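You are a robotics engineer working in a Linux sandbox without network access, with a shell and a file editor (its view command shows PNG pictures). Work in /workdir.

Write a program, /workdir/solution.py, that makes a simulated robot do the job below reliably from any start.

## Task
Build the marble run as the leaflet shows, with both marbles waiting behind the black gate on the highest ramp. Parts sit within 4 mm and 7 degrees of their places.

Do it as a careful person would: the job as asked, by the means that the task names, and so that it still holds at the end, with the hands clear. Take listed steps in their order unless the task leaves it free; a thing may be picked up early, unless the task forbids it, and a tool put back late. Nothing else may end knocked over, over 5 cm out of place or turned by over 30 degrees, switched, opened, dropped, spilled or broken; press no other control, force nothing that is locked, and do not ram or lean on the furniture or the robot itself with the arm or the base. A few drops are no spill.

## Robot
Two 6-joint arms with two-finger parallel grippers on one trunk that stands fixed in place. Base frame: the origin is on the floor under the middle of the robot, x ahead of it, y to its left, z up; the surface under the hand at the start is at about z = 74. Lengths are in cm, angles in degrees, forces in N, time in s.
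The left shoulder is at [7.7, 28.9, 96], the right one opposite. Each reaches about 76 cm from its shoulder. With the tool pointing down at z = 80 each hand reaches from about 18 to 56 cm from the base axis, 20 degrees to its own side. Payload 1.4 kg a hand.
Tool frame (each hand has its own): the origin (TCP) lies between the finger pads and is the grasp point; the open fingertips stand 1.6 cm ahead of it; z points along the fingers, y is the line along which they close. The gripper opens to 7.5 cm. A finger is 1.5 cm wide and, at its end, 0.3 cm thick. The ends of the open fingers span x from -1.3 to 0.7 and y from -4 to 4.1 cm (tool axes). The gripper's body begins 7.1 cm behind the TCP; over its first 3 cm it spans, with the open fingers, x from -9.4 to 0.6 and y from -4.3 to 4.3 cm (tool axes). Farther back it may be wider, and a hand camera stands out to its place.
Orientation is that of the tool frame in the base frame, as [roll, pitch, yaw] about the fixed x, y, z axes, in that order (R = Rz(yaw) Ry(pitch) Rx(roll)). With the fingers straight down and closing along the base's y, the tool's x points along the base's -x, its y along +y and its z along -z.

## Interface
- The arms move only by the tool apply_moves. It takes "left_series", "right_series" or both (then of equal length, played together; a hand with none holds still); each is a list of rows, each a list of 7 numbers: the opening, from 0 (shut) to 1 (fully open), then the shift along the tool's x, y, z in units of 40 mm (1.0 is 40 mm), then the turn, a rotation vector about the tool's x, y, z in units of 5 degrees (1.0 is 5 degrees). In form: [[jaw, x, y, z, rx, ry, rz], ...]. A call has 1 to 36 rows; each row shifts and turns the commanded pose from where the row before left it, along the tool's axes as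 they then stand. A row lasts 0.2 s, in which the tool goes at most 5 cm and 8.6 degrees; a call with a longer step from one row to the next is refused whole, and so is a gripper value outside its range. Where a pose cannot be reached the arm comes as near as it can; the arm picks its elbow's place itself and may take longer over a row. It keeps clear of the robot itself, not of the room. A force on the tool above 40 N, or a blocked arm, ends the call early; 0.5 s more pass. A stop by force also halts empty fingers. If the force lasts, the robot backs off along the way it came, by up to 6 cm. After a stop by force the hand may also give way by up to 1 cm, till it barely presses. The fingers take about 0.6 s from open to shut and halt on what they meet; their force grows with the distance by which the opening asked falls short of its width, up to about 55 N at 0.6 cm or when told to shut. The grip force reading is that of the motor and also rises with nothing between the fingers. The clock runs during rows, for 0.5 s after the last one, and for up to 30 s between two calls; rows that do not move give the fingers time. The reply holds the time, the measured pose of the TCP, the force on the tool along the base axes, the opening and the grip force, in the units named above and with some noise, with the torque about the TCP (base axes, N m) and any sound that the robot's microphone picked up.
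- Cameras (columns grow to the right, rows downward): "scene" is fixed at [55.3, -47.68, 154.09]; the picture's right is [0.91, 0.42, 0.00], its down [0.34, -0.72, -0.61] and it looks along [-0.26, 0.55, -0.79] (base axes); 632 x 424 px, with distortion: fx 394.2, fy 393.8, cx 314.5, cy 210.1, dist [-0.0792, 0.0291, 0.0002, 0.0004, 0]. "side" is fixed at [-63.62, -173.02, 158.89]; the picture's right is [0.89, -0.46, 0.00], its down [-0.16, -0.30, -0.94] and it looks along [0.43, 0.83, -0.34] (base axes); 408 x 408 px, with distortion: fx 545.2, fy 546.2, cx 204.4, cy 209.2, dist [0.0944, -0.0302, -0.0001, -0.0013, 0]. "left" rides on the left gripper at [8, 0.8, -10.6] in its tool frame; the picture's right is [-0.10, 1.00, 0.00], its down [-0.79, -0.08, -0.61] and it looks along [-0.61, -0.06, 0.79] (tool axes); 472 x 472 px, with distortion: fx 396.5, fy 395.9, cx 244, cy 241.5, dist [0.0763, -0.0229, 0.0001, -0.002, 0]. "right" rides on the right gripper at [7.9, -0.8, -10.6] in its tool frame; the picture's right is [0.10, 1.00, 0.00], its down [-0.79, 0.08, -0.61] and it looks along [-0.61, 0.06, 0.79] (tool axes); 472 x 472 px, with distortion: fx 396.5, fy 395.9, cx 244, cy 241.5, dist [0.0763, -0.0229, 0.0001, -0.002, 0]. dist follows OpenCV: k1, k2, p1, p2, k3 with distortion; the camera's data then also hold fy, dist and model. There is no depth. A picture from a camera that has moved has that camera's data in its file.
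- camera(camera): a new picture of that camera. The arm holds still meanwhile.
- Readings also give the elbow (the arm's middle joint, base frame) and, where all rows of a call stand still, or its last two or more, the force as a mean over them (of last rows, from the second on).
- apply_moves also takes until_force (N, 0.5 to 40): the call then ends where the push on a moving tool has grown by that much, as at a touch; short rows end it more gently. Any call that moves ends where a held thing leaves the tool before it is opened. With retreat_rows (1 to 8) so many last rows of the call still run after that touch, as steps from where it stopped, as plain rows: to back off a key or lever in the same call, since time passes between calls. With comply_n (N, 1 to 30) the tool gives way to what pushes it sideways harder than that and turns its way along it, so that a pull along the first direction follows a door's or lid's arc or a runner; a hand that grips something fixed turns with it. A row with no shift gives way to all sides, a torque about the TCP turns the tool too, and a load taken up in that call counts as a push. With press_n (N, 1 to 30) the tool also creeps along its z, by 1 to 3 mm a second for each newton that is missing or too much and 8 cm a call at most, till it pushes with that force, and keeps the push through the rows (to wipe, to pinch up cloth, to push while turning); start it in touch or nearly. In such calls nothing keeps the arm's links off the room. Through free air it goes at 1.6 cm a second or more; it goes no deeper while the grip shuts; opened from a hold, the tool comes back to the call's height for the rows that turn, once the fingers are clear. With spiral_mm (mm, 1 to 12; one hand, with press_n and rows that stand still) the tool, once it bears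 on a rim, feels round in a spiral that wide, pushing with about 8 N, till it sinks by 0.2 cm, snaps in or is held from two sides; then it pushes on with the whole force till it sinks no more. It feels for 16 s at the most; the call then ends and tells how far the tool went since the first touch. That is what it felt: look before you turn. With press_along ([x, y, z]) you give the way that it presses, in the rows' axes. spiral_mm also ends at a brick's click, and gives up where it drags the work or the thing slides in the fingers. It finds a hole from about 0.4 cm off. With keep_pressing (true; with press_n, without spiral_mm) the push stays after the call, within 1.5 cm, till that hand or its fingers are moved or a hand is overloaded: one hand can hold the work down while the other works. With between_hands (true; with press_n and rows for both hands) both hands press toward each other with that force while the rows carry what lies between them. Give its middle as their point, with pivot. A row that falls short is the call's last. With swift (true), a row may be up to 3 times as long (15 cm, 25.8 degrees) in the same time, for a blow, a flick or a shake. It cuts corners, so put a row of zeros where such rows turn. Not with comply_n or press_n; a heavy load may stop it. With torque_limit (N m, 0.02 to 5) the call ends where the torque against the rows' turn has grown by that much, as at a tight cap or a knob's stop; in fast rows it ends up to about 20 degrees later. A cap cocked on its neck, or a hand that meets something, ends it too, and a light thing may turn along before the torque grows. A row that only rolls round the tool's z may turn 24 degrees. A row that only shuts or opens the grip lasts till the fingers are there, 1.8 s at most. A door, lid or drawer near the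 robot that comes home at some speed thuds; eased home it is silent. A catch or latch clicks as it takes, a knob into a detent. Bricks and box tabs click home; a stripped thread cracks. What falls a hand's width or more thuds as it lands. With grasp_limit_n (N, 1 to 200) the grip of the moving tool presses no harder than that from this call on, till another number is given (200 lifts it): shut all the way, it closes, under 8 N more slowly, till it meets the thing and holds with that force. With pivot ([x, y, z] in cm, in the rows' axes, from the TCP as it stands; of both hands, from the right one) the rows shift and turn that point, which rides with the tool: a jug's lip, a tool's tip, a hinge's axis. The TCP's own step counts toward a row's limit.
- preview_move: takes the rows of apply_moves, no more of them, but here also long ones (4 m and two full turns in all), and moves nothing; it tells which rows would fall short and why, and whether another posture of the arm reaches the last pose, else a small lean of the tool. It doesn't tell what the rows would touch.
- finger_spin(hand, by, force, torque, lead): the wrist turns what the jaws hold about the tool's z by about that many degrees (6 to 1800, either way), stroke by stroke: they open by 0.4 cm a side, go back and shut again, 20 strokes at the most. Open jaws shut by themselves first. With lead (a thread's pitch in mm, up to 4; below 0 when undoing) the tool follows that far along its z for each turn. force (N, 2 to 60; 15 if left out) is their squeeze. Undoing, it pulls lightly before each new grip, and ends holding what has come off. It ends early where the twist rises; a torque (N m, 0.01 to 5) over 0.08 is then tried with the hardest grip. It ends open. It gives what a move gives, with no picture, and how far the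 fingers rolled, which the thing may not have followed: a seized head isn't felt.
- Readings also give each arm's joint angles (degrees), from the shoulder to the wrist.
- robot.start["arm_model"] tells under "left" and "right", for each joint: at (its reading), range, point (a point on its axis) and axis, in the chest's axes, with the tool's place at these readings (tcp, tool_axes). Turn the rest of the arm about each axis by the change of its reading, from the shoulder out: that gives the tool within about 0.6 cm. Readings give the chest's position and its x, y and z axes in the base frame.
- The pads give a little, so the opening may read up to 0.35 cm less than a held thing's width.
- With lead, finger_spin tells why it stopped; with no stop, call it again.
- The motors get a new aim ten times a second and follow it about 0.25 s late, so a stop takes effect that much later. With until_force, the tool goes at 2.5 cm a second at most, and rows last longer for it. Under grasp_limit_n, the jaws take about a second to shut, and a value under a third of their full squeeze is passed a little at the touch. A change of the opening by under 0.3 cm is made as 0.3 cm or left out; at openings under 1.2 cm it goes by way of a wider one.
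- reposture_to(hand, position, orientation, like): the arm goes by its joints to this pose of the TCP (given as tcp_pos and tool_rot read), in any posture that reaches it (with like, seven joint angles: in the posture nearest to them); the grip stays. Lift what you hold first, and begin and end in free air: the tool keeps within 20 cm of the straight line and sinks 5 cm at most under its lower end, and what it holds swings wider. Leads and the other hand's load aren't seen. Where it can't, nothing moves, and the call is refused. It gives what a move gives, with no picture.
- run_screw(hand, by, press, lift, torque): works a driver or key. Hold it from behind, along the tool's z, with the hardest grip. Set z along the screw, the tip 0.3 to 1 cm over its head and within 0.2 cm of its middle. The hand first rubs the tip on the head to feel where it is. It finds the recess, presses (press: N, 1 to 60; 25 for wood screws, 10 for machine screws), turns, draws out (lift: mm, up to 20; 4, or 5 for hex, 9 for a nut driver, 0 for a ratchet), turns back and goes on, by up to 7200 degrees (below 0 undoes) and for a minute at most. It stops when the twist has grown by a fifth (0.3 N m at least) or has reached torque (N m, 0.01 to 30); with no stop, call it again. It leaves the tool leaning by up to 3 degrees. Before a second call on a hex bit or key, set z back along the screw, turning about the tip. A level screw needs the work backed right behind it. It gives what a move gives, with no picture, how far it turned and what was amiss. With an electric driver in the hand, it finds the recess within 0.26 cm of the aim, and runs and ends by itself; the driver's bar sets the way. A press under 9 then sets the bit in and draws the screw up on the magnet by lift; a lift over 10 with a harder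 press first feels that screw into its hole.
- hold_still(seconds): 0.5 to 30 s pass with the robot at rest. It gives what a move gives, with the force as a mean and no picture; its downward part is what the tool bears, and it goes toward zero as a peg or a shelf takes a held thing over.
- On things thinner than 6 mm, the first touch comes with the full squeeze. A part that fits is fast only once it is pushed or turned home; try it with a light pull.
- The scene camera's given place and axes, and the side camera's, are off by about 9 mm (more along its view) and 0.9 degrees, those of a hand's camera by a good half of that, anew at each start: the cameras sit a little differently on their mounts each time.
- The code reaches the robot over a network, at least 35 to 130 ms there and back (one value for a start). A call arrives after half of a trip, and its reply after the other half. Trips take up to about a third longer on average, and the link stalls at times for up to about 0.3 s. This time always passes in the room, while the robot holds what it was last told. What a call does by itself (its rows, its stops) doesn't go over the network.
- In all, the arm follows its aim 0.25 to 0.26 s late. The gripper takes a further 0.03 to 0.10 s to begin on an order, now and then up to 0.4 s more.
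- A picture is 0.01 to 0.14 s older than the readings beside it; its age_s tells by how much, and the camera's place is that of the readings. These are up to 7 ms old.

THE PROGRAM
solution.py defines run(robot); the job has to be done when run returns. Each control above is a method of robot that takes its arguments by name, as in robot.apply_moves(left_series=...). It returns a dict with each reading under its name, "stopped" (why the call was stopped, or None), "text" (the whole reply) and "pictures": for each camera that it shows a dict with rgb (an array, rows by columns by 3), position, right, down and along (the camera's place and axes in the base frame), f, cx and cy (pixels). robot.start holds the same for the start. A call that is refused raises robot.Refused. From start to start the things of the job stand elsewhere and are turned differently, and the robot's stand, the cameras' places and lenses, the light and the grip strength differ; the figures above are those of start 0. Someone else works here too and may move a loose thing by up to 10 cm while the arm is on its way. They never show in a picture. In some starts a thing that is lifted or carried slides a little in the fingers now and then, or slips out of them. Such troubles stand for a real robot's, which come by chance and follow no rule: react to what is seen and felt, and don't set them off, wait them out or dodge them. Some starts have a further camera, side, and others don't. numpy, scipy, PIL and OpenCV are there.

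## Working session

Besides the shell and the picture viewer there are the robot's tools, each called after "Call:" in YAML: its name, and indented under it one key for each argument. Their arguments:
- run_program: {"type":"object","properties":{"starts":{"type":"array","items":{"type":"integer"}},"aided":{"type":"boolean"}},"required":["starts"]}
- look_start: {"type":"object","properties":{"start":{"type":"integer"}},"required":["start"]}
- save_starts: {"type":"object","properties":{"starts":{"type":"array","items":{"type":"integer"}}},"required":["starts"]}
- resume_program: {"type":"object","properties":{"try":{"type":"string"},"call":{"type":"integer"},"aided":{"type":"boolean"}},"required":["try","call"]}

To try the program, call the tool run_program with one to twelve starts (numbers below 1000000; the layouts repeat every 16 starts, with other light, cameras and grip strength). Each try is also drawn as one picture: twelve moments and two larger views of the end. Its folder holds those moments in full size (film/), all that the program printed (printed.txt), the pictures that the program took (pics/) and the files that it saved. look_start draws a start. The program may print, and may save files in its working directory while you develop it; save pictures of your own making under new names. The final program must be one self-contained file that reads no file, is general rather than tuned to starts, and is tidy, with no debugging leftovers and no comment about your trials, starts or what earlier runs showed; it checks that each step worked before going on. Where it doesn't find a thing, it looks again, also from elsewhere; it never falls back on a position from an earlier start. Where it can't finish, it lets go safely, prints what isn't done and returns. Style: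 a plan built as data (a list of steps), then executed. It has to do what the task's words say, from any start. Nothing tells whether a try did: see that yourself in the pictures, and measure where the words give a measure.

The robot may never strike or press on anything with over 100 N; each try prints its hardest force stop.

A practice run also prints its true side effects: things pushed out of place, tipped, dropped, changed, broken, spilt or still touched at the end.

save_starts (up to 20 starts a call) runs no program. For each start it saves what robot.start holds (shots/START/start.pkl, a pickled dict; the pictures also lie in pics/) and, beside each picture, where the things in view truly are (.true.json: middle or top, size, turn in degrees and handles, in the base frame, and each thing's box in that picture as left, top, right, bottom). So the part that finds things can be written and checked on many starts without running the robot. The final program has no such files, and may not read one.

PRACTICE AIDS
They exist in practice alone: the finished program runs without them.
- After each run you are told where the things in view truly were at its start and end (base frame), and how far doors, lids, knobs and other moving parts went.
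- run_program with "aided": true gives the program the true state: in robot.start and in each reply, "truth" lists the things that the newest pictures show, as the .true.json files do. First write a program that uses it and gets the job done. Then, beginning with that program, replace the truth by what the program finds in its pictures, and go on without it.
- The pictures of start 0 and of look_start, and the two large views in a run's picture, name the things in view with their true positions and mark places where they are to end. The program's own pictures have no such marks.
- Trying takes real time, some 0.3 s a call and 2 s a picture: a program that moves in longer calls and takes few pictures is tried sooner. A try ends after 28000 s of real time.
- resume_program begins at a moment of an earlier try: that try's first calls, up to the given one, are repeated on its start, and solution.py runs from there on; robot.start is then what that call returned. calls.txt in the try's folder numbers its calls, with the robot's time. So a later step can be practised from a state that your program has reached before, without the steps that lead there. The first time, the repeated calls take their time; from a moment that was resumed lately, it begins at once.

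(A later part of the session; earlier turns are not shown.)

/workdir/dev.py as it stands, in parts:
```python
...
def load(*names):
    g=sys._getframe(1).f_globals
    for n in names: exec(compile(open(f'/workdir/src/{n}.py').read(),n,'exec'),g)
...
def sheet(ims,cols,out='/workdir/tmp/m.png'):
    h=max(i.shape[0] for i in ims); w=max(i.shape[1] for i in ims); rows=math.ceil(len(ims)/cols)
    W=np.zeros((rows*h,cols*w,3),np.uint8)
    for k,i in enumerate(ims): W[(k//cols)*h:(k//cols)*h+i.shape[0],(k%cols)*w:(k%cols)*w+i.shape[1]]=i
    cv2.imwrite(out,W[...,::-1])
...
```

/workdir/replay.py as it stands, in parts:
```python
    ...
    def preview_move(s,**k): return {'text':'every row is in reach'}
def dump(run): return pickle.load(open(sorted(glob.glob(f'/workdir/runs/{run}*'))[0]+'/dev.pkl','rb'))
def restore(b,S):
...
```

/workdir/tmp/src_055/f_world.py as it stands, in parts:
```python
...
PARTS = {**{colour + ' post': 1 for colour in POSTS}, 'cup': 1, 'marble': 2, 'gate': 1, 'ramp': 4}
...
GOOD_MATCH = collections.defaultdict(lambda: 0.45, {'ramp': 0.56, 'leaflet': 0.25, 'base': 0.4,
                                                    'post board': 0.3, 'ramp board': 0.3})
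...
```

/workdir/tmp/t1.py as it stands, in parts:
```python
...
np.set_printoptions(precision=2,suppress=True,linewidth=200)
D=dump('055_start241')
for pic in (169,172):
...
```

```bash
cd /workdir && cat > t2.py <<'E'
from replay import *
import sys
np.set_printoptions(precision=1,suppress=True,linewidth=200)
D=dump(sys.argv[1]); prev={}
keys=sorted(D['shots']); lo,hi=int(sys.argv[2]),int(sys.argv[3])
def snap(S): return [(t[0],t[1][:3,3]) for t in S]
for n in keys:
    if not lo<=n<=hi: continue
    a=snap(D['shots'][n]['things']); b=snap(D['shots'][n+1]['things'] if n+1 in D['shots'] else D['end'])
    new=[f"+{x} {p}" for x,p in b if not any(x==y and np.linalg.norm(p-q)<3.5 for y,q in a)]
    old=[f"-{x} {p}" for x,p in a if not any(x==y and np.linalg.norm(p-q)<3.5 for y,q in b)]
    if new or old: print(n,D['shots'][n]['arm'],D['shots'][n]['call'],'; '.join(new+old))
E
python3 t2.py 055_start245 0 25; python3 t2.py 055_start245 157 172; echo;  python3 t2.py 055_start229 0 40; grep -n "forget\|WORK cup" runs/055_start245/log.txt | head; head -30 runs/055_start229/log.txt | grep -v follow
```

```text
1 None 7 +base [35.2  3.4 76.6]; +post board [ 35.  -24.1  74.9]; +ramp board [34.8 29.9 74.9]; +leaflet [64.  -0.4 74.1]; +blue post [ 39.5 -25.3  77.8]; +green post [ 40.7 -21.4  79.6]; +yellow post [ 44.9 -30.2  81.4]; +red post [ 46.6 -22.8  83.2]; +cup [ 33.  -20.1  74.9]; +marble [ 24.7 -24.4  76.2]; +marble [39.6 -1.2 77.8]
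7 None 21 -marble [ 24.7 -24.4  76.2]
8 right 23 +gate [ 30.  -28.6  74.9]
15 left 43 +ramp board [39.2 29.5 74.8]; +ramp [36.9 28.6 75.1]; +ramp [30.5 27.9 75.2]; +ramp [43.3 29.4 75. ]; +ramp [24.1 27.1 75.1]; -ramp board [33.  28.9 74.9]
18 right 52 +marble [ 24.7 -17.9  76.1]
20 right 57 +cup [ 31.6 -20.6  79.1]; -cup [ 31.8 -20.6  74.8]
21 right 61 +cup [30.7 11.4 80. ]; -cup [ 31.6 -20.6  79.1]
162 right 432 +marble [ 24.9 -17.8  80.6]; -marble [ 24.9 -18.1  76.5]
163 right 436 +marble [30.   8.3 98.2]; -marble [ 24.9 -17.8  80.6]
166 right 445 +marble [28.2  5.4 93. ]; -marble [29.9  8.4 95.2]
169 right 812 -marble [38.  -1.8 77.8]
171 right 1014 +marble [ 23.2 -24.9  76.1]

1 None 7 +post board [ 35.2 -25.4  74.9]; +ramp board [35.3 27.6 74.9]; +leaflet [ 55.5 -18.4  74.1]; +blue post [ 39.9 -26.6  77.8]; +green post [ 41.  -22.6  79.6]; +yellow post [ 45.2 -31.4  81.4]; +red post [ 46.9 -24.   83.2]; +cup [ 33.6 -21.4  74.9]; +marble [ 25.2 -25.8  76.2]; +marble [ 26.7 -18.9  76.1]
3 right 12 +base [35.2  4.6 77.2]
9 None 27 +post board [ 40.3 -29.1  74.9]; +ramp board [40.2 27.3 74.9]; +leaflet [74.6 -9.7 74.1]; +green post [ 46.6 -26.3  79.6]; +red post [ 53.2 -28.3  83.2]; +cup [ 38.3 -24.5  74.9]; +marble [ 29.6 -29.2  76.2]; +marble [ 31.  -21.9  76.1]; -post board [ 35.2 -25.4  74.9]; -ramp board [35.3 27.6 74.9]; -leaflet [ 55.5 -18.4  74.1]; -blue post [ 39.9 -26.6  77.8]; -green post [ 41.  -22.6  79.6]; -red post [ 46.9 -24.   83.2]; -cup [ 33.6 -21.4  74.9]; -marble [ 25.2 -25.8  76.2]; -marble [ 26.7 -18.9  76.1]
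10 right 29 +yellow post [ 38.6 -23.8  81.3]; +green post [ 39.3 -21.4  79.4]; +red post [ 46.1 -22.4  83.1]; +cup [ 31.8 -20.4  74.6]; +marble [ 22.7 -24.7  76. ]; +marble [ 24.  -17.4  75.9]; +post board [ 33.5 -24.4  74.8]; -yellow post [ 45.4 -28.7  81.4]; -post board [ 40.3 -29.1  74.9]; -green post [ 46.6 -26.3  79.6]; -red post [ 53.2 -28.3  83.2]; -cup [ 38.3 -24.5  74.9]; -marble [ 29.6 -29.2  76.2]; -marble [ 31.  -21.9  76.1]
17 left 46 +ramp board [32.8 29.2 74.8]; +ramp [36.9 29.1 75.1]; +ramp [43.2 29.9 75.2]; -ramp board [40.2 27.3 74.9]
20 right 53 +blue post [ 37.9 -25.4  77.8]
24 left 66 +gate [33.4 34.1 75.2]; +ramp [30.1 28.4 75.3]; +ramp [23.8 27.5 75.3]
26 right 73 +cup [ 31.5 -20.5  79.1]; -cup [ 31.7 -20.3  74.8]
27 right 78 +cup [30.6 11.4 79.8]; -cup [ 31.5 -20.5  79.1]
36 right 102 +blue post [ 37.7 -25.4  82.1]; -blue post [ 37.9 -25.3  77.8]
37 right 106 +blue post [37.2  7.9 82.3]; -blue post [ 37.7 -25.4  82.1]
30:[43c 15p 29s] WORK cup
44:[61c 21p 33s] WORK cup
409:[1010c 169p 255s] forget marble [38.02 -1.79 77.85]
428:[1032c 177p 259s] WORK cup
[0c 0p 2s] resync right
[1c 0p 2s] resync left
[15c 4p 17s]   . wood [1.27 1.   0.62]
[15c 4p 17s] calib right 1 0.9 [34.01  3.81]
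[17c 5p 17s]   . wood [1.26 1.   0.64]
[17c 5p 17s] calib right 2 2.8 [33.93  3.31]
[19c 6p 17s]   . wood [1.25 1.   0.64]
[19c 6p 17s] calib right 3 3.7 [33.88  3.46]
[23c 7p 18s]   . wood [1.26 1.   0.64]
[23c 7p 18s] calib right 4 4.2 [33.73  3.28]
[25c 8p 18s]   . wood [1.27 1.   0.62]
[25c 8p 18s] calib right 5 4.4 [33.69  3.21] [-0.41  0.78  0.22  1.23 -1.05 -1.51 -0.   -0.02  0.05  0.44  0.21  0.    0.22  0.19  0.72 -0.51 -0.37 -0.03  0.87  0.01 -0.33  0.06  0.33 -0.4 ]
[25c 8p 18s] calib right 5 1.1 [33.52  3.09] [-0.37 -0.07  0.58  1.54 -1.16 -1.1   0.    0.01  0.04  0.25 -0.01  0.    0.31  0.25  0.05 -0.54 -0.46 -0.02  0.02 -0.03  0.05  0.01 -0.06 -0.22]
[27c 9p 19s]   . wood [1.25 1.   0.67]
[32c 11p 28s]   . wood [1.25 1.   0.63]
[32c 11p 28s] calib left 1 0.3 [33.52  3.09]
[34c 12p 29s]   . wood [1.25 1.   0.64]
[34c 12p 29s] calib left 2 1.2 [33.52  3.09]
[36c 13p 29s]   . wood [1.24 1.   0.63]
[36c 13p 29s] calib left 3 2.0 [33.52  3.09]
[38c 14p 29s]   . wood [1.24 1.   0.64]
[38c 14p 29s] calib left 4 2.1 [33.52  3.09]
[40c 15p 30s]   . wood [1.24 1.   0.63]
[40c 15p 30s] calib left 5 2.0 [33.52  3.09] [-0.38  0.07  0.22  0.71 -0.61 -1.32  0.    0.02  0.03  0.28 -0.34  0.03 -0.15  0.22  0.08  0.31 -0.15  0.02 -0.19  0.4   0.08 -0.21 -0.07 -0.44]
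[40c 15p 30s] calib left 5 1.7 [33.52  3.09] [-0.38  0.07  0.    0.8  -0.57 -1.19 -0.    0.02  0.05  0.33 -0.25  0.03 -0.19  0.24  0.14  0.29 -0.12  0.02  0.02  0.04 -0.03 -0.02 -0.02  0.23]
```

```bash
cd /workdir && python3 - <<'E'
from replay import *
np.set_printoptions(precision=1,suppress=True,linewidth=200)
D=dump('055_start245')
for n,S in D['shots'].items():
    for f in S['fits']:
        if f['names']==['marble'] and np.linalg.norm(f['poses'][0][:2,3]-(38.5,-1.5))<2.5 and (f['match']>0.25 or all(f['known'])): print(n,S['arm'],f['known'],round(f['match'],2),f['count'],round(f['share'],2),f['poses'][0][:3,3])
D=dump('055_start229')
for n,S in D['shots'].items():
    for f in S['fits']:
        if n<30 and (f['names']==['yellow post'] and all(f['known']) or f['names']==['gate'] and f['match']>0.4): print(n,S['arm'],f['names'],f['known'],round(f['match'],2),f['count'],round(f['share'],2),f['poses'][0][:3,3])
E
sed -n '/^class Picture/,/^class Solid\|^class Shape/p' src/b_vision.py | head -120; sed -n '/^class Fit/,/^class Sweep/p' src/b_vision.py
```

```text
1 None [False] 0.5 51 1.0 [39.6 -1.2 77.8]
7 None [False] 0.5 51 1.0 [38.  -1.8 77.8]
8 right [True] 0.0 51 1.0 [38.  -2.  77.8]
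16 right [True] 0.05 51 1.0 [37.6 -1.6 77.8]
17 None [False] 0.52 51 1.0 [38.  -1.9 77.9]
35 right [True] 0.02 51 1.0 [37.6 -1.6 77.9]
50 right [True] 0.02 51 1.0 [37.6 -1.7 77.8]
60 right [True] 0.05 51 1.0 [37.6 -1.7 77.8]
70 right [True] 0.0 35 0.69 [37.5 -1.5 77.8]
81 right [True] 0.04 26 0.51 [38.  -1.3 77.9]
97 right [True] 0.0 0 0.0 [38.  -1.8 77.8]
110 right [True] 0.0 0 0.0 [38.  -1.8 77.8]
121 right [True] 0.0 0 0.0 [38.  -1.8 77.8]
131 right [True] 0.0 0 0.0 [38.  -1.8 77.8]
160 right [True] 0.0 0 0.0 [38.  -1.8 77.8]
167 right [True] 0.0 0 0.0 [38.  -1.8 77.8]
168 right [True] 0.0 0 0.0 [38.  -1.8 77.8]
169 right [True] 0.0 12 0.24 [38.1 -1.8 77.8]
3 right ['yellow post'] [True] 0.84 120 0.48 [ 45.4 -28.7  81.4]
10 right ['yellow post'] [True] 0.0 231 0.94 [ 38.5 -23.6  81.3]
10 right ['yellow post'] [True] 0.0 230 0.93 [ 37.9 -22.8  82.1]
10 right ['yellow post'] [True] 0.0 232 0.94 [ 37.9 -22.8  82.1]
10 right ['yellow post'] [True] 0.0 231 0.94 [ 37.9 -22.8  82.1]
10 right ['gate'] [False] 0.6 43 0.34 [ 30.1 -28.3  74.8]
10 right ['gate'] [False] 0.96 31 0.24 [ 45.  -20.8  75.1]
10 right ['gate'] [False] 0.94 36 0.27 [ 42.9 -17.7  75.1]
10 right ['gate'] [False] 0.95 40 0.31 [ 42.7 -17.9  75.1]
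18 right ['yellow post'] [True] 0.0 169 0.69 [ 38.6 -24.3  81.3]
18 right ['yellow post'] [True] 0.0 166 0.67 [ 38.6 -24.3  81.3]
18 right ['yellow post'] [True] 0.0 167 0.68 [ 38.5 -24.3  81.1]
18 right ['yellow post'] [True] 0.0 167 0.68 [ 38.5 -24.3  81.1]
19 None ['gate'] [False] 0.45 31 0.23 [ 39.7 -26.2  75.1]
19 None ['gate'] [False] 0.45 29 0.23 [ 38.  -23.   75.1]
19 None ['gate'] [False] 0.56 123 1.0 [23.2 36.7 77.7]
19 None ['gate'] [False] 0.5 124 1.0 [30.6 37.7 77.7]
19 None ['gate'] [False] 0.47 125 1.0 [28.8 -0.3 80.3]
19 None ['gate'] [False] 0.59 124 1.0 [31.8 37.8 77.7]
19 None ['gate'] [False] 0.51 125 1.0 [26.8 37.2 77.7]
19 None ['gate'] [False] 0.54 124 1.0 [25.8 37.  77.7]
19 None ['gate'] [False] 0.43 124 1.0 [37.6 38.6 77.7]
19 None ['gate'] [False] 0.55 124 1.0 [33.5 38.  77.7]
19 None ['gate'] [False] 0.45 126 1.0 [24.6 36.8 74. ]
19 None ['gate'] [False] 0.5 126 1.0 [30.  37.5 74. ]
19 None ['gate'] [False] 0.52 126 1.0 [23.2 36.7 74. ]
19 None ['gate'] [False] 0.53 126 1.0 [31.7 37.8 74. ]
19 None ['gate'] [False] 0.58 126 1.0 [26.3 37.1 74. ]
19 None ['gate'] [False] 0.46 126 1.0 [37.5 38.5 74. ]
19 None ['gate'] [False] 0.51 126 1.0 [33.7 38.  74. ]
19 None ['gate'] [False] 0.42 126 1.0 [28.8 -0.2 76.6]
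19 None ['gate'] [False] 0.52 126 1.0 [32.  38.  75.6]
19 None ['gate'] [False] 0.53 127 1.0 [25.7 37.  75.5]
19 None ['gate'] [False] 0.58 126 1.0 [27.9 37.3 75.5]
19 None ['gate'] [False] 0.56 126 1.0 [33.8 38.1 75.6]
19 None ['gate'] [False] 0.49 126 1.0 [28.6 37.2 75.6]
19 None ['gate'] [False] 0.53 126 1.0 [33.1 38.1 75.6]
19 None ['gate'] [False] 0.47 127 1.0 [23.6 36.5 75.5]
19 None ['gate'] [False] 0.53 128 1.0 [24.5 36.8 75.5]
19 None ['gate'] [False] 0.57 126 1.0 [30.3 37.4 75.5]
19 None ['gate'] [False] 0.47 129 1.0 [21.5 36.4 75.5]
19 None ['gate'] [False] 0.57 126 1.0 [35.4 38.3 75.5]
19 None ['gate'] [False] 0.44 126 1.0 [28.3  1.1 78.2]
20 right ['yellow post'] [True] 0.0 246 1.0 [ 38.1 -23.6  81.2]
20 right ['yellow post'] [True] 0.0 175 0.71 [ 38.5 -23.5  81.2]
20 right ['yellow post'] [True] 0.0 176 0.71 [ 38.5 -23.5  81.2]
20 right ['yellow post'] [True] 0.0 176 0.71 [ 38.5 -23.5  81.2]
20 right ['gate'] [False] 0.76 25 0.2 [ 30.  -28.4  74.8]
20 right ['gate'] [False] 0.98 21 0.16 [ 41.8 -20.7  75.1]
20 right ['gate'] [False] 0.44 60 0.47 [ 69.2 -13.9  74.2]
20 right ['gate'] [False] 0.45 60 0.47 [ 70.6 -16.1  74.2]
20 right ['gate'] [False] 0.46 66 0.52 [ 71.  -16.7  74.2]
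20 right ['gate'] [False] 0.44 63 0.5 [ 71.6 -17.6  74.2]
20 right ['gate'] [False] 0.45 65 0.51 [ 72.7 -19.4  74.2]
20 right ['gate'] [False] 0.44 62 0.49 [ 69.1 -14.   74.2]
20 right ['gate'] [False] 0.48 62 0.49 [ 73.6 -21.   74.2]
20 right ['gate'] [False] 0.76 25 0.2 [ 30.  -28.4  74.8]
20 right ['gate'] [False] 0.98 21 0.16 [ 41.8 -20.7  75.1]
20 right ['gate'] [False] 0.44 60 0.47 [ 69.2 -13.9  74.2]
20 right ['gate'] [False] 0.45 60 0.47 [ 70.6 -16.1  74.2]
20 right ['gate'] [False] 0.46 66 0.52 [ 71.  -16.7  74.2]
20 right ['gate'] [False] 0.44 63 0.5 [ 71.6 -17.6  74.2]
20 right ['gate'] [False] 0.45 65 0.51 [ 72.7 -19.4  74.2]
20 right ['gate'] [False] 0.44 62 0.49 [ 69.1 -14.   74.2]
20 right ['gate'] [False] 0.48 62 0.49 [ 73.6 -21.   74.2]
20 right ['gate'] [False] 0.65 25 0.23 [ 29.8 -28.3  78.6]
20 right ['gate'] [False] 0.99 14 0.12 [ 39.9 -21.2  78.6]
20 right ['gate'] [False] 0.57 31 0.25 [ 70.9 -19.2  77.6]
20 right ['gate'] [False] 0.61 30 0.24 [ 70.1 -18.   77.7]
20 right ['gate'] [False] 0.52 31 0.25 [ 69.4 -17.   77.7]
20 right ['gate'] [False] 0.54 31 0.25 [ 68.6 -15.8  77.7]
20 right ['gate'] [False] 0.66 26 0.21 [ 71.9 -21.   77.7]
20 right ['gate'] [False] 0.76 25 0.19 [ 30.  -28.3  74.9]
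20 right ['gate'] [False] 0.65 29 0.23 [ 39.6 -20.4  74.9]
20 right ['gate'] [False] 0.77 25 0.19 [ 30.  -28.4  74.9]
20 right ['gate'] [False] 0.62 34 0.27 [ 70.  -17.8  73.9]
20 right ['gate'] [False] 0.61 36 0.28 [ 70.7 -19.   74. ]
20 right ['gate'] [False] 0.6 36 0.28 [ 68.3 -15.3  74. ]
20 right ['gate'] [False] 0.99 14 0.11 [ 40.1 -21.2  74.9]
20 right ['gate'] [False] 0.75 29 0.23 [ 71.7 -20.6  74. ]
20 right ['gate'] [False] 0.58 35 0.28 [ 68.9 -16.2  74. ]
20 right ['gate'] [False] 0.51 39 0.31 [ 69.6 -16.9  75.5]
20 right ['gate'] [False] 0.5 40 0.31 [ 68.2 -14.8  75.5]
20 right ['gate'] [False] 0.6 33 0.26 [ 70.6 -18.4  75.5]
20 right ['gate'] [False] 0.5 39 0.31 [ 67.1 -13.1  75.5]
20 right ['gate'] [False] 0.59 36 0.28 [ 68.3 -15.3  74. ]
20 right ['gate'] [False] 0.59 36 0.28 [ 68.3 -15.3  74. ]
20 right ['gate'] [False] 0.59 36 0.28 [ 68.3 -15.3  74. ]
20 right ['gate'] [False] 0.61 30 0.24 [ 70.1 -18.   77.7]
20 right ['gate'] [False] 0.61 30 0.24 [ 70.1 -18.1  77.7]
20 right ['gate'] [False] 0.61 30 0.24 [ 70.1 -18.1  77.7]
21 left ['gate'] [False] 0.48 31 0.25 [61.8  9.7 74.2]
21 left ['gate'] [False] 0.48 31 0.25 [61.8  9.7 74.2]
21 left ['gate'] [False] 0.48 29 0.23 [63.5 10.2 74.1]
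21 left ['gate'] [False] 0.45 33 0.26 [61.8  9.8 74.1]
21 left ['gate'] [False] 0.45 33 0.26 [61.8  9.8 74.1]
21 left ['gate'] [False] 0.46 32 0.25 [61.7  9.8 74.1]
21 left ['gate'] [False] 0.41 74 0.59 [70.6 12.8 75.5]
21 left ['gate'] [False] 0.41 72 0.57 [70.4 12.8 75.5]
21 left ['gate'] [False] 0.41 72 0.57 [70.4 12.8 75.5]
22 right ['gate'] [False] 0.68 88 0.6 [ 40.7 -34.5  77.7]
22 right ['gate'] [False] 0.58 144 1.0 [ 42.8 -34.8  73.9]
22 right ['gate'] [False] 0.7 88 0.6 [ 40.7 -34.4  74. ]
22 right ['gate'] [False] 0.72 34 0.27 [ 64.7 -56.6  74. ]
22 right ['gate'] [False] 0.73 34 0.27 [ 64.7 -56.6  74. ]
22 right ['gate'] [False] 0.56 169 1.0 [ 44.2 -35.2  75.5]
22 right ['gate'] [False] 0.59 98 0.65 [ 42.7 -34.9  75.5]
22 right ['gate'] [False] 0.62 117 0.7 [ 39.4 -34.2  75.6]
22 right ['gate'] [False] 0.6 141 1.0 [ 43.1 -34.9  73.3]
22 right ['gate'] [False] 0.6 139 1.0 [ 43.3 -34.9  73. ]
22 right ['gate'] [False] 0.6 139 1.0 [ 43.4 -35.   73. ]
22 right ['gate'] [False] 0.58 139 1.0 [ 44.3 -35.2  75.2]
22 right ['gate'] [False] 0.44 142 1.0 [ 45.  -35.3  74.7]
22 right ['gate'] [False] 0.42 141 1.0 [ 45.1 -35.3  74.7]
22 right ['gate'] [False] 0.66 82 0.57 [ 38.6 -34.   76. ]
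22 right ['gate'] [False] 0.66 78 0.55 [ 38.5 -34.   76.1]
22 right ['gate'] [False] 0.67 77 0.54 [ 38.4 -34.   76.1]
23 right ['yellow post'] [True] 0.0 175 0.71 [ 38.6 -23.6  81.3]
23 right ['yellow post'] [True] 0.0 118 0.48 [ 38.5 -23.6  80.9]
23 right ['yellow post'] [True] 0.0 116 0.47 [ 38.6 -23.6  80.8]
23 right ['yellow post'] [True] 0.0 117 0.47 [ 38.6 -23.6  80.8]
23 right ['gate'] [False] 0.74 18 0.14 [ 29.9 -28.5  74.8]
23 right ['gate'] [False] 0.65 22 0.17 [ 44.1 -21.5  75.1]
23 right ['gate'] [False] 0.71 8 0.06 [ 39.4 -22.1  75.1]
23 right ['gate'] [False] 0.43 60 0.47 [ 67.7 -13.9  74.2]
23 right ['gate'] [False] 0.47 63 0.5 [ 69.2 -16.4  74.2]
23 right ['gate'] [False] 0.43 66 0.52 [ 69.3 -16.4  74.2]
23 right ['gate'] [False] 0.45 63 0.5 [ 71.7 -20.2  74.2]
23 right ['gate'] [False] 0.48 65 0.51 [ 70.7 -18.7  74.2]
23 right ['gate'] [False] 0.48 63 0.5 [ 68.2 -14.7  74.2]
23 right ['gate'] [False] 0.74 18 0.14 [ 29.9 -28.5  74.8]
23 right ['gate'] [False] 0.65 22 0.17 [ 44.1 -21.5  75.1]
23 right ['gate'] [False] 0.71 8 0.06 [ 39.4 -22.1  75.1]
23 right ['gate'] [False] 0.43 60 0.47 [ 67.7 -13.9  74.2]
23 right ['gate'] [False] 0.47 63 0.5 [ 69.2 -16.4  74.2]
23 right ['gate'] [False] 0.43 66 0.52 [ 69.3 -16.4  74.2]
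23 right ['gate'] [False] 0.45 63 0.5 [ 71.7 -20.2  74.2]
23 right ['gate'] [False] 0.48 65 0.51 [ 70.7 -18.7  74.2]
23 right ['gate'] [False] 0.48 63 0.5 [ 68.2 -14.7  74.2]
23 right ['gate'] [False] 0.45 62 0.5 [ 39.4 -20.6  78.6]
23 right ['gate'] [False] 0.99 14 0.12 [ 39.9 -21.6  78.6]
23 right ['gate'] [False] 0.65 25 0.2 [ 69.9 -20.1  77.7]
23 right ['gate'] [False] 0.74 69 0.5 [ 39.5 -20.5  74.9]
23 right ['gate'] [False] 0.7 28 0.22 [ 69.9 -20.   74. ]
23 right ['gate'] [False] 0.58 35 0.28 [ 66.8 -15.3  74. ]
23 right ['gate'] [False] 0.62 35 0.28 [ 67.5 -16.2  74. ]
23 right ['gate'] [False] 0.57 33 0.26 [ 66.1 -14.1  74. ]
23 right ['gate'] [False] 0.59 34 0.27 [ 65.5 -13.2  74. ]
23 right ['gate'] [False] 0.65 16 0.13 [ 27.6 -27.8  76.5]
23 right ['gate'] [False] 0.46 76 0.53 [ 38.3 -20.8  76.5]
23 right ['gate'] [False] 0.53 32 0.25 [ 68.5 -17.8  75.5]
23 right ['gate'] [False] 0.53 40 0.31 [ 68.  -16.9  75.5]
23 right ['gate'] [False] 0.46 38 0.3 [ 67.3 -15.7  75.5]
23 right ['gate'] [False] 0.7 71 0.48 [ 25.2 -14.4  74.5]
23 right ['gate'] [False] 0.71 82 0.55 [ 25.3 -14.4  74.2]
23 right ['gate'] [False] 0.7 86 0.57 [ 25.3 -14.4  74.1]
23 right ['gate'] [False] 0.66 22 0.17 [ 44.3 -21.5  74.8]
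23 right ['gate'] [False] 0.68 22 0.17 [ 44.3 -21.5  74.6]
23 right ['gate'] [False] 0.68 22 0.17 [ 44.3 -21.5  74.6]
24 left ['gate'] [False] 0.47 80 0.62 [33.4 34.1 75.1]
25 right ['yellow post'] [True] 0.0 144 0.59 [ 38.4 -23.4  81.4]
25 right ['yellow post'] [True] 0.0 168 0.68 [ 38.5 -23.4  81.2]
25 right ['yellow post'] [True] 0.0 168 0.68 [ 38.5 -23.3  81.2]
25 right ['yellow post'] [True] 0.0 169 0.69 [ 38.5 -23.3  81.2]
class Picture:
    """A camera picture; eye is the camera's pose (right, down, along) in the room."""

    def __init__(self, data, wood=WOOD):
        rgb = np.asarray(data['rgb'], np.float32)
        self.size = np.array(rgb.shape[1::-1])
        self.raw = cv2.GaussianBlur(rgb, (0, 0), 0.6)
        self.balance(wood)
        self.focal = np.array([data['f'], data.get('fy', data['f'])])
        self.centre = np.array([data['cx'], data['cy']])
        self.dist = np.asarray(data.get('dist', np.zeros(5)), float)
        axes = Rotation.from_matrix(np.c_[data['right'], data['down'], data['along']])
        self.eye = pose(data['position'], axes.as_matrix())
        self.arm = None
        self.hiders = []                    # shapes of the robot itself, with their poses
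        self.mask = np.zeros(rgb.shape[:2], np.float32)         # 1 on the camera's own fingers

    def balance(self, wood):
        """Take out the colour cast of a camera that shows the base in the given colour."""
        self.rgb, self.guesses = self.raw * np.float32(np.divide(WOOD, wood)), {}

    def pixels(self, points):
        """Pixels of points given in the camera's frame."""
        xy = points[..., :2] / np.maximum(points[..., 2:], 0.5)
        x, y = xy[..., 0], xy[..., 1]
        k1, k2, p1, p2, _ = self.dist
        r2 = np.minimum(x * x + y * y, 1.3)
        grow = 1 + r2 * (k1 + k2 * r2)
        bent = np.stack([x * grow + 2 * p1 * x * y + p2 * (r2 + 2 * x * x),
                         y * grow + 2 * p2 * x * y + p1 * (r2 + 2 * y * y)], axis=-1)
        return bent * self.focal + self.centre

    def project(self, points):
        return self.pixels(apply(inverse(self.eye), points))

    def shows(self, points):
        ahead = apply(inverse(self.eye), points)
        return self.inside(self.pixels(ahead)) & (ahead[..., 2] > 2)

    def blank(self, hand, place):
        """Mask the camera's own hand, with a few pixels to spare."""
        for solid in hand.solids:
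            dots = [np.linspace(a, b, 4) for a, b in itertools.combinations(solid.corners, 2)]
            pixels = self.project(apply(place, np.concatenate(dots)))
            cv2.fillConvexPoly(self.mask, cv2.convexHull(np.rint(pixels).astype(np.int32)), 1)
        self.mask = cv2.dilate(self.mask, np.ones((9, 9)))

    def masks(self, points, dark):
        """Which points, given in the camera's frame, lie behind the masked hand or are dark against it."""
        return (self.sample(self.pixels(points), self.mask) > 0.5) & (dark | (points[:, 2] > 16))

    def straightened(self, shrink):
        """The picture and its mask made smaller and free of distortion, and their camera matrix."""
        (fx, fy), (cx, cy) = self.focal, self.centre
        matrix = np.array([[fx, 0, cx], [0, fy, cy], [0, 0, 1]])
        small = np.diag([1 / shrink, 1 / shrink, 1]) @ matrix
        size = tuple(int(n / shrink) for n in self.size)
        grid = cv2.initUndistortRectifyMap(matrix, self.dist, None, small, size, cv2.CV_32FC1)
        soft = cv2.GaussianBlur(self.rgb, (0, 0), 0.45 * shrink) if shrink > 1.2 else self.rgb
        return (cv2.remap(soft, *grid, cv2.INTER_LINEAR, borderMode=cv2.BORDER_REPLICATE),
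                cv2.remap(self.mask, *grid, cv2.INTER_LINEAR), small)

    def inside(self, pixels, border=2):
        return ((pixels >= border) & (pixels <= self.size - 1 - border)).all(axis=-1)

    def sample(self, pixels, image=None):
        grid = np.asarray(pixels, np.float32)
        rows = grid.reshape(len(grid), -1, 2)
        values = cv2.remap(self.rgb if image is None else image, rows, None, cv2.INTER_LINEAR,
                           borderMode=cv2.BORDER_REPLICATE)
        return values.reshape(grid.shape[:-1] + values.shape[2:])


class Shape:
class Fit:
    """Poses of shapes fitted to the edges in pictures.

    views is a list of (picture, shape, hiders); seen(x) gives, for parameters x, each shape's
    pose in its camera's frame. The parameters start at zero and have the given spread.
    """

    def __init__(self, views, seen, spread, tries=1500):
        self.views, self.seen = views, seen
        self.spread = np.asarray(spread, float)
        self.x = np.zeros(len(self.spread))
        self.match, self.count, self.share, self.score = 0.0, 0, 0.0, 0.0
        self.cover = np.diag(self.spread ** 2)
        if self.trace(None):
            if tries:
                self.x = self.explore(tries)
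            for reach in (5, 3):
                if self.trace(reach):
                    self.x = self.x + self.settle(np.zeros(len(self.x)), (1.5, 1.0, 0.8, 0.8, 0.8))
            if self.trace(3):
                self.judge()

    def trace(self, reach):
        now = self.seen(self.x)
        self.outlines = [Outline(picture, shape, seen, hiders)
                         for (picture, shape, hiders), seen in zip(self.views, now)]
        if sum(map(len, self.outlines)) < 8:
            return False
        columns = []
        for step in np.diag(self.spread * 1e-3):
            moved = self.seen(self.x + step)
            columns.append(np.concatenate([o.shifts(m) for o, m in zip(self.outlines, moved)]))
        self.slopes = np.array(columns).T * 1e3              # pixels for each spread
        if reach is None:
            usual = np.percentile(np.linalg.norm(self.slopes, axis=1), 85)
            reach = int(np.clip(2.5 * usual, 4, 45))
        shown = [o for o in self.outlines if len(o)]
        for outline in shown:
            outline.search(reach)
        self.reach = reach
        self.offsets, self.strength, self.weights = (
            np.concatenate([getattr(o, name) for o in shown])
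            for name in ('offsets', 'strength', 'weights'))
        return True

    def nearness(self, z, width):
        miss = self.offsets - (self.slopes @ z)[:, None]
        return self.strength * np.exp(-0.5 * (miss / width) ** 2)

    def settle(self, z, widths):
        """Least squares toward the nearest strong edges; z is in units of the spread."""
        start = self.x / self.spread
        for width in widths:
            near = self.nearness(z, width) ** 2
            total = near.sum(axis=1) + 1e-9
            aim = (near * self.offsets).sum(axis=1) / total
            weight = self.weights * total / (total + 0.1) / (2 * width ** 2)
            self.firmness = (self.slopes.T * weight) @ self.slopes + np.eye(len(z))
            z = np.linalg.solve(self.firmness, self.slopes.T @ (weight * aim) - start)
        return z * self.spread

    def explore(self, tries):
        """The best of many random poses within the spread, each narrowed down."""
        random = np.random.default_rng(0)
        some = random.permutation(len(self.slopes))[:260]
        slopes, strength = self.slopes[some], self.strength[some] * self.weights[some, None]
        rows = np.arange(len(some))
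        crowd = random.normal(size=(tries, len(self.x)))
        crowd[0] = 0
        widths = [w for w in (5.0, 3.0, 1.8, 1.1) if w <= max(self.reach / 5, 1.1)]
        for width in widths:
            bell = np.exp(-0.5 * (np.arange(-12, 13) / width) ** 2) - 1
            field = ndimage.grey_dilation(strength, structure=bell[None], mode='constant')
            field = np.pad(np.maximum(field, 0), ((0, 0), (1, 1)))
            field[:, 1:-1] -= 0.7 * field[:, 1:-1].mean(axis=1, keepdims=True)
            firm = slopes.T @ slopes / len(some) / width ** 2 + 3 * np.eye(len(self.x))
            scatter = np.linalg.cholesky(np.linalg.inv(firm)).T * 0.5
            for _ in range(2):
                index = np.clip(np.rint(crowd @ slopes.T) + self.reach + 1, 0, field.shape[1] - 1)
                score = field[rows, index.astype(int)].mean(axis=1) - 0.003 * (crowd ** 2).sum(axis=1)
                best = self.distinct(crowd[np.argsort(-score)[:200]], slopes, width, 24)
                crowd = np.repeat(best, tries // 40, axis=0)
                crowd = np.r_[best, crowd + random.normal(size=crowd.shape) @ scatter]
        ends = [self.settle(z, (2.0, 1.5, 1.0, 1.0)) / self.spread for z in best[:10]]
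        scores = [np.average(self.nearness(z, 0.9).max(axis=1), weights=self.weights)
                  - 0.003 * z @ z for z in ends]
        return ends[int(np.argmax(scores))] * self.spread

    @staticmethod
    def distinct(crowd, slopes, width, count):
        shifts = crowd @ slopes[:60].T
        free, chosen = np.ones(len(crowd), bool), []
        while free.any() and len(chosen) < count:
            chosen.append(free.argmax())
            free &= ((shifts - shifts[chosen[-1]]) ** 2).mean(axis=1) > (0.7 * width) ** 2
        return crowd[chosen]

    def judge(self):
        near = self.nearness(np.zeros(len(self.x)), 1.0).max(axis=1)
        near *= np.concatenate([np.full(len(o), o.filled) for o in self.outlines])
        self.match, self.count = np.average(near, weights=self.weights), len(near)
        self.score = float(self.weights @ (near - 0.25))
        self.share = self.count / max(1, sum(o.whole.sum() for o in self.outlines))
        ends = np.cumsum([len(o) for o in self.outlines])
        self.hits = np.split(near, ends[:-1])
        self.settle(np.zeros(len(self.x)), (0.8,))
        self.cover = np.linalg.inv(self.firmness) * np.outer(self.spread, self.spread)

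    @property
    def proof(self):
        """The match, or less if only edges of one direction bear it out, as on a table's edge."""
        if not self.count:
            return 0.0
        doubled = (self.outlines[0].normals @ (1, 1j)) ** 2
        across = (doubled * np.exp(-1j * np.angle(doubled.sum()))).real < 0.5
        weights = self.outlines[0].weights * across
        return min(self.match, 1.55 * (weights @ self.hits[0]) / (weights.sum() + 1))

    @property
    def breadth(self):
        """How wide, in cm, the first shape looks where it is narrowest; a sliver may be a shadow."""
        outline, distance = self.outlines[0], self.seen(self.x)[0][2, 3]
        return min(cv2.minAreaRect(np.float32(outline.pixels))[1]) * distance / outline.picture.focal[0]


class Sweep:
```

```bash
cd /workdir && cat > t3.py <<'E'
from replay import *
np.set_printoptions(precision=1,suppress=True,linewidth=200)
rows=[];tot=0
for run in sorted(glob.glob('runs/05[01345]_start*')):
    try: D=pickle.load(open(run+'/dev.pkl','rb'))
    except Exception: continue
    G=[]
    for n,S in D['shots'].items():
        if not S['arm']: continue
        st={(t['name'],tuple(np.round(t['local'][:2,3],2))):t for t in S['state']['things']} if S.get('state') else {}
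        loose=[t for t in S['state']['things'] if t['carrier'] is None and t['name'] in PARTS]
        for t in loose:
            F=[f for f in S['fits'] if f['names']==[t['name']] and all(f['known']) and np.linalg.norm(f['poses'][0][:3,3]-t['local'][:3,3])<3]
            if F: G.append((n,t['name'],t['local'][:3,3],t['doubt'],max(f['match'] for f in F),F[0]['share'],F[0]['count']))
    for n,name,p,d,m,s,c in G:
        tot+=1
        if m<GOOD_MATCH[name] and s>=0.5 and c>=12:
            real=any(k>n and nm==name and np.linalg.norm(q-p)<1.5 and mm>0.62 and ss>0.4 for k,nm,q,_,mm,ss,_ in G)
            rows.append((real,name,round(m,2),run[5:].replace('_start','/'),n,round(s,1),d))
print(tot,len(rows))
print('REAL',[r[1:] for r in sorted(rows,key=lambda r:r[2]) if r[0]][:60])
import collections
print('OTHER',[(k,len(v),max(v)) for k,v in ((k,[r[2] for r in rows if not r[0] and (r[1],r[3])==k]) for k in sorted({(r[1],r[3]) for r in rows if not r[0]}))])
E
python3 t3.py | sed 's/np.float64//g; s/[()'"'"']//g' | cut -c1-3800
```

```text
2299 51
REAL [marble, 0.0, 051/188, 16, 1.0, 1.2, marble, 0.0, 051/188, 27, 1.0, 1.2, marble, 0.0, 051/188, 36, 1.0, 1.2, marble, 0.0, 051/188, 49, 1.0, 1.2, green post, 0.04, 051/169, 19, 0.7, 0.3, blue post, 0.23, 055/241, 16, 1.0, 1.2, blue post, 0.26, 055/241, 32, 1.0, 1.2, blue post, 0.3, 051/180, 16, 1.0, 0.3, green post, 0.36, 055/240, 20, 0.7, 0.3, green post, 0.37, 050/170, 17, 0.6, 0.3, blue post, 0.37, 055/241, 8, 1.0, 1.2, ramp, 0.4, 051/181, 88, 0.7, 0.5, green post, 0.4, 054/233, 17, 0.7, 0.3, blue post, 0.4, 055/241, 17, 0.7, 1.2, green post, 0.42, 050/162, 18, 0.7, 0.3, green post, 0.43, 050/160, 17, 0.6, 0.3, green post, 0.43, 053/192, 17, 0.6, 0.3, green post, 0.44, 051/182, 20, 0.5, 0.3, ramp, 0.5, 053/202, 18, 0.5, 0.5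, ramp, 0.52, 055/247, 125, 1.0, 0.3, ramp, 0.55, 050/163, 36, 0.8, 0.3]
OTHER [blue post, 055/229, 1, 0.08, cup, 055/229, 1, 0.38, gate, 053/200, 1, 0.42, gate, 055/229, 2, 0.02, green post, 055/229, 2, 0.11, marble, 054/236, 4, 0.0, marble, 055/229, 1, 0.12, marble, 055/245, 7, 0.05, ramp, 055/241, 4, 0.48, red post, 055/229, 1, 0.08, yellow post, 055/229, 6, 0.0]
```

```bash
cd /workdir && cat > t4.py <<'E'
from replay import *
ims=[]
for run,n,name in [('051_start188',16,'marble'),('051_start188',27,'marble'),('051_start169',19,'green post'),('055_start241',16,'blue post'),('054_start236',None,'marble'),('055_start229',24,'gate')]:
    D=dump(run)
    if n is None: n=next(k for k,S in D['shots'].items() if S['arm'] and any(f['names']==[name] and all(f['known']) and f['match']<.1 and f['share']>.5 for f in S['fits']))
    S=D['shots'][n]; im=cv2.imdecode(S['data']['rgb'],1); im=np.clip(255*(im/255)**0.7,0,255).astype(np.uint8)
    for f in S['fits']:
        if f['names']==[name] and (all(f['known']) and f['match']<.3 or name=='gate'):
            for x,y in np.rint(f['px']).astype(int): im[y:y+1,x:x+1]=(255,0,255)
    im=np.ascontiguousarray(im[::-1,::-1]); cv2.putText(im,f'{run} {n}',(3,14),0,.5,(255,255,0),1); ims.append(im); print(run,n,S['eye'][:3,3].round(1))
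sheet(ims,3)
E
python3 t4.py
```

```text
051_start188 16 [ 12.8 -21.9 110.1]
051_start188 27 [ 12.8 -21.9 110.1]
051_start169 19 [ 31.7 -25.9  96.9]
055_start241 16 [ 33.7 -28.  106.8]
054_start236 16 [ 12.6 -21.6 110.1]
055_start229 24 [ 22.9  31.1 102. ]
```

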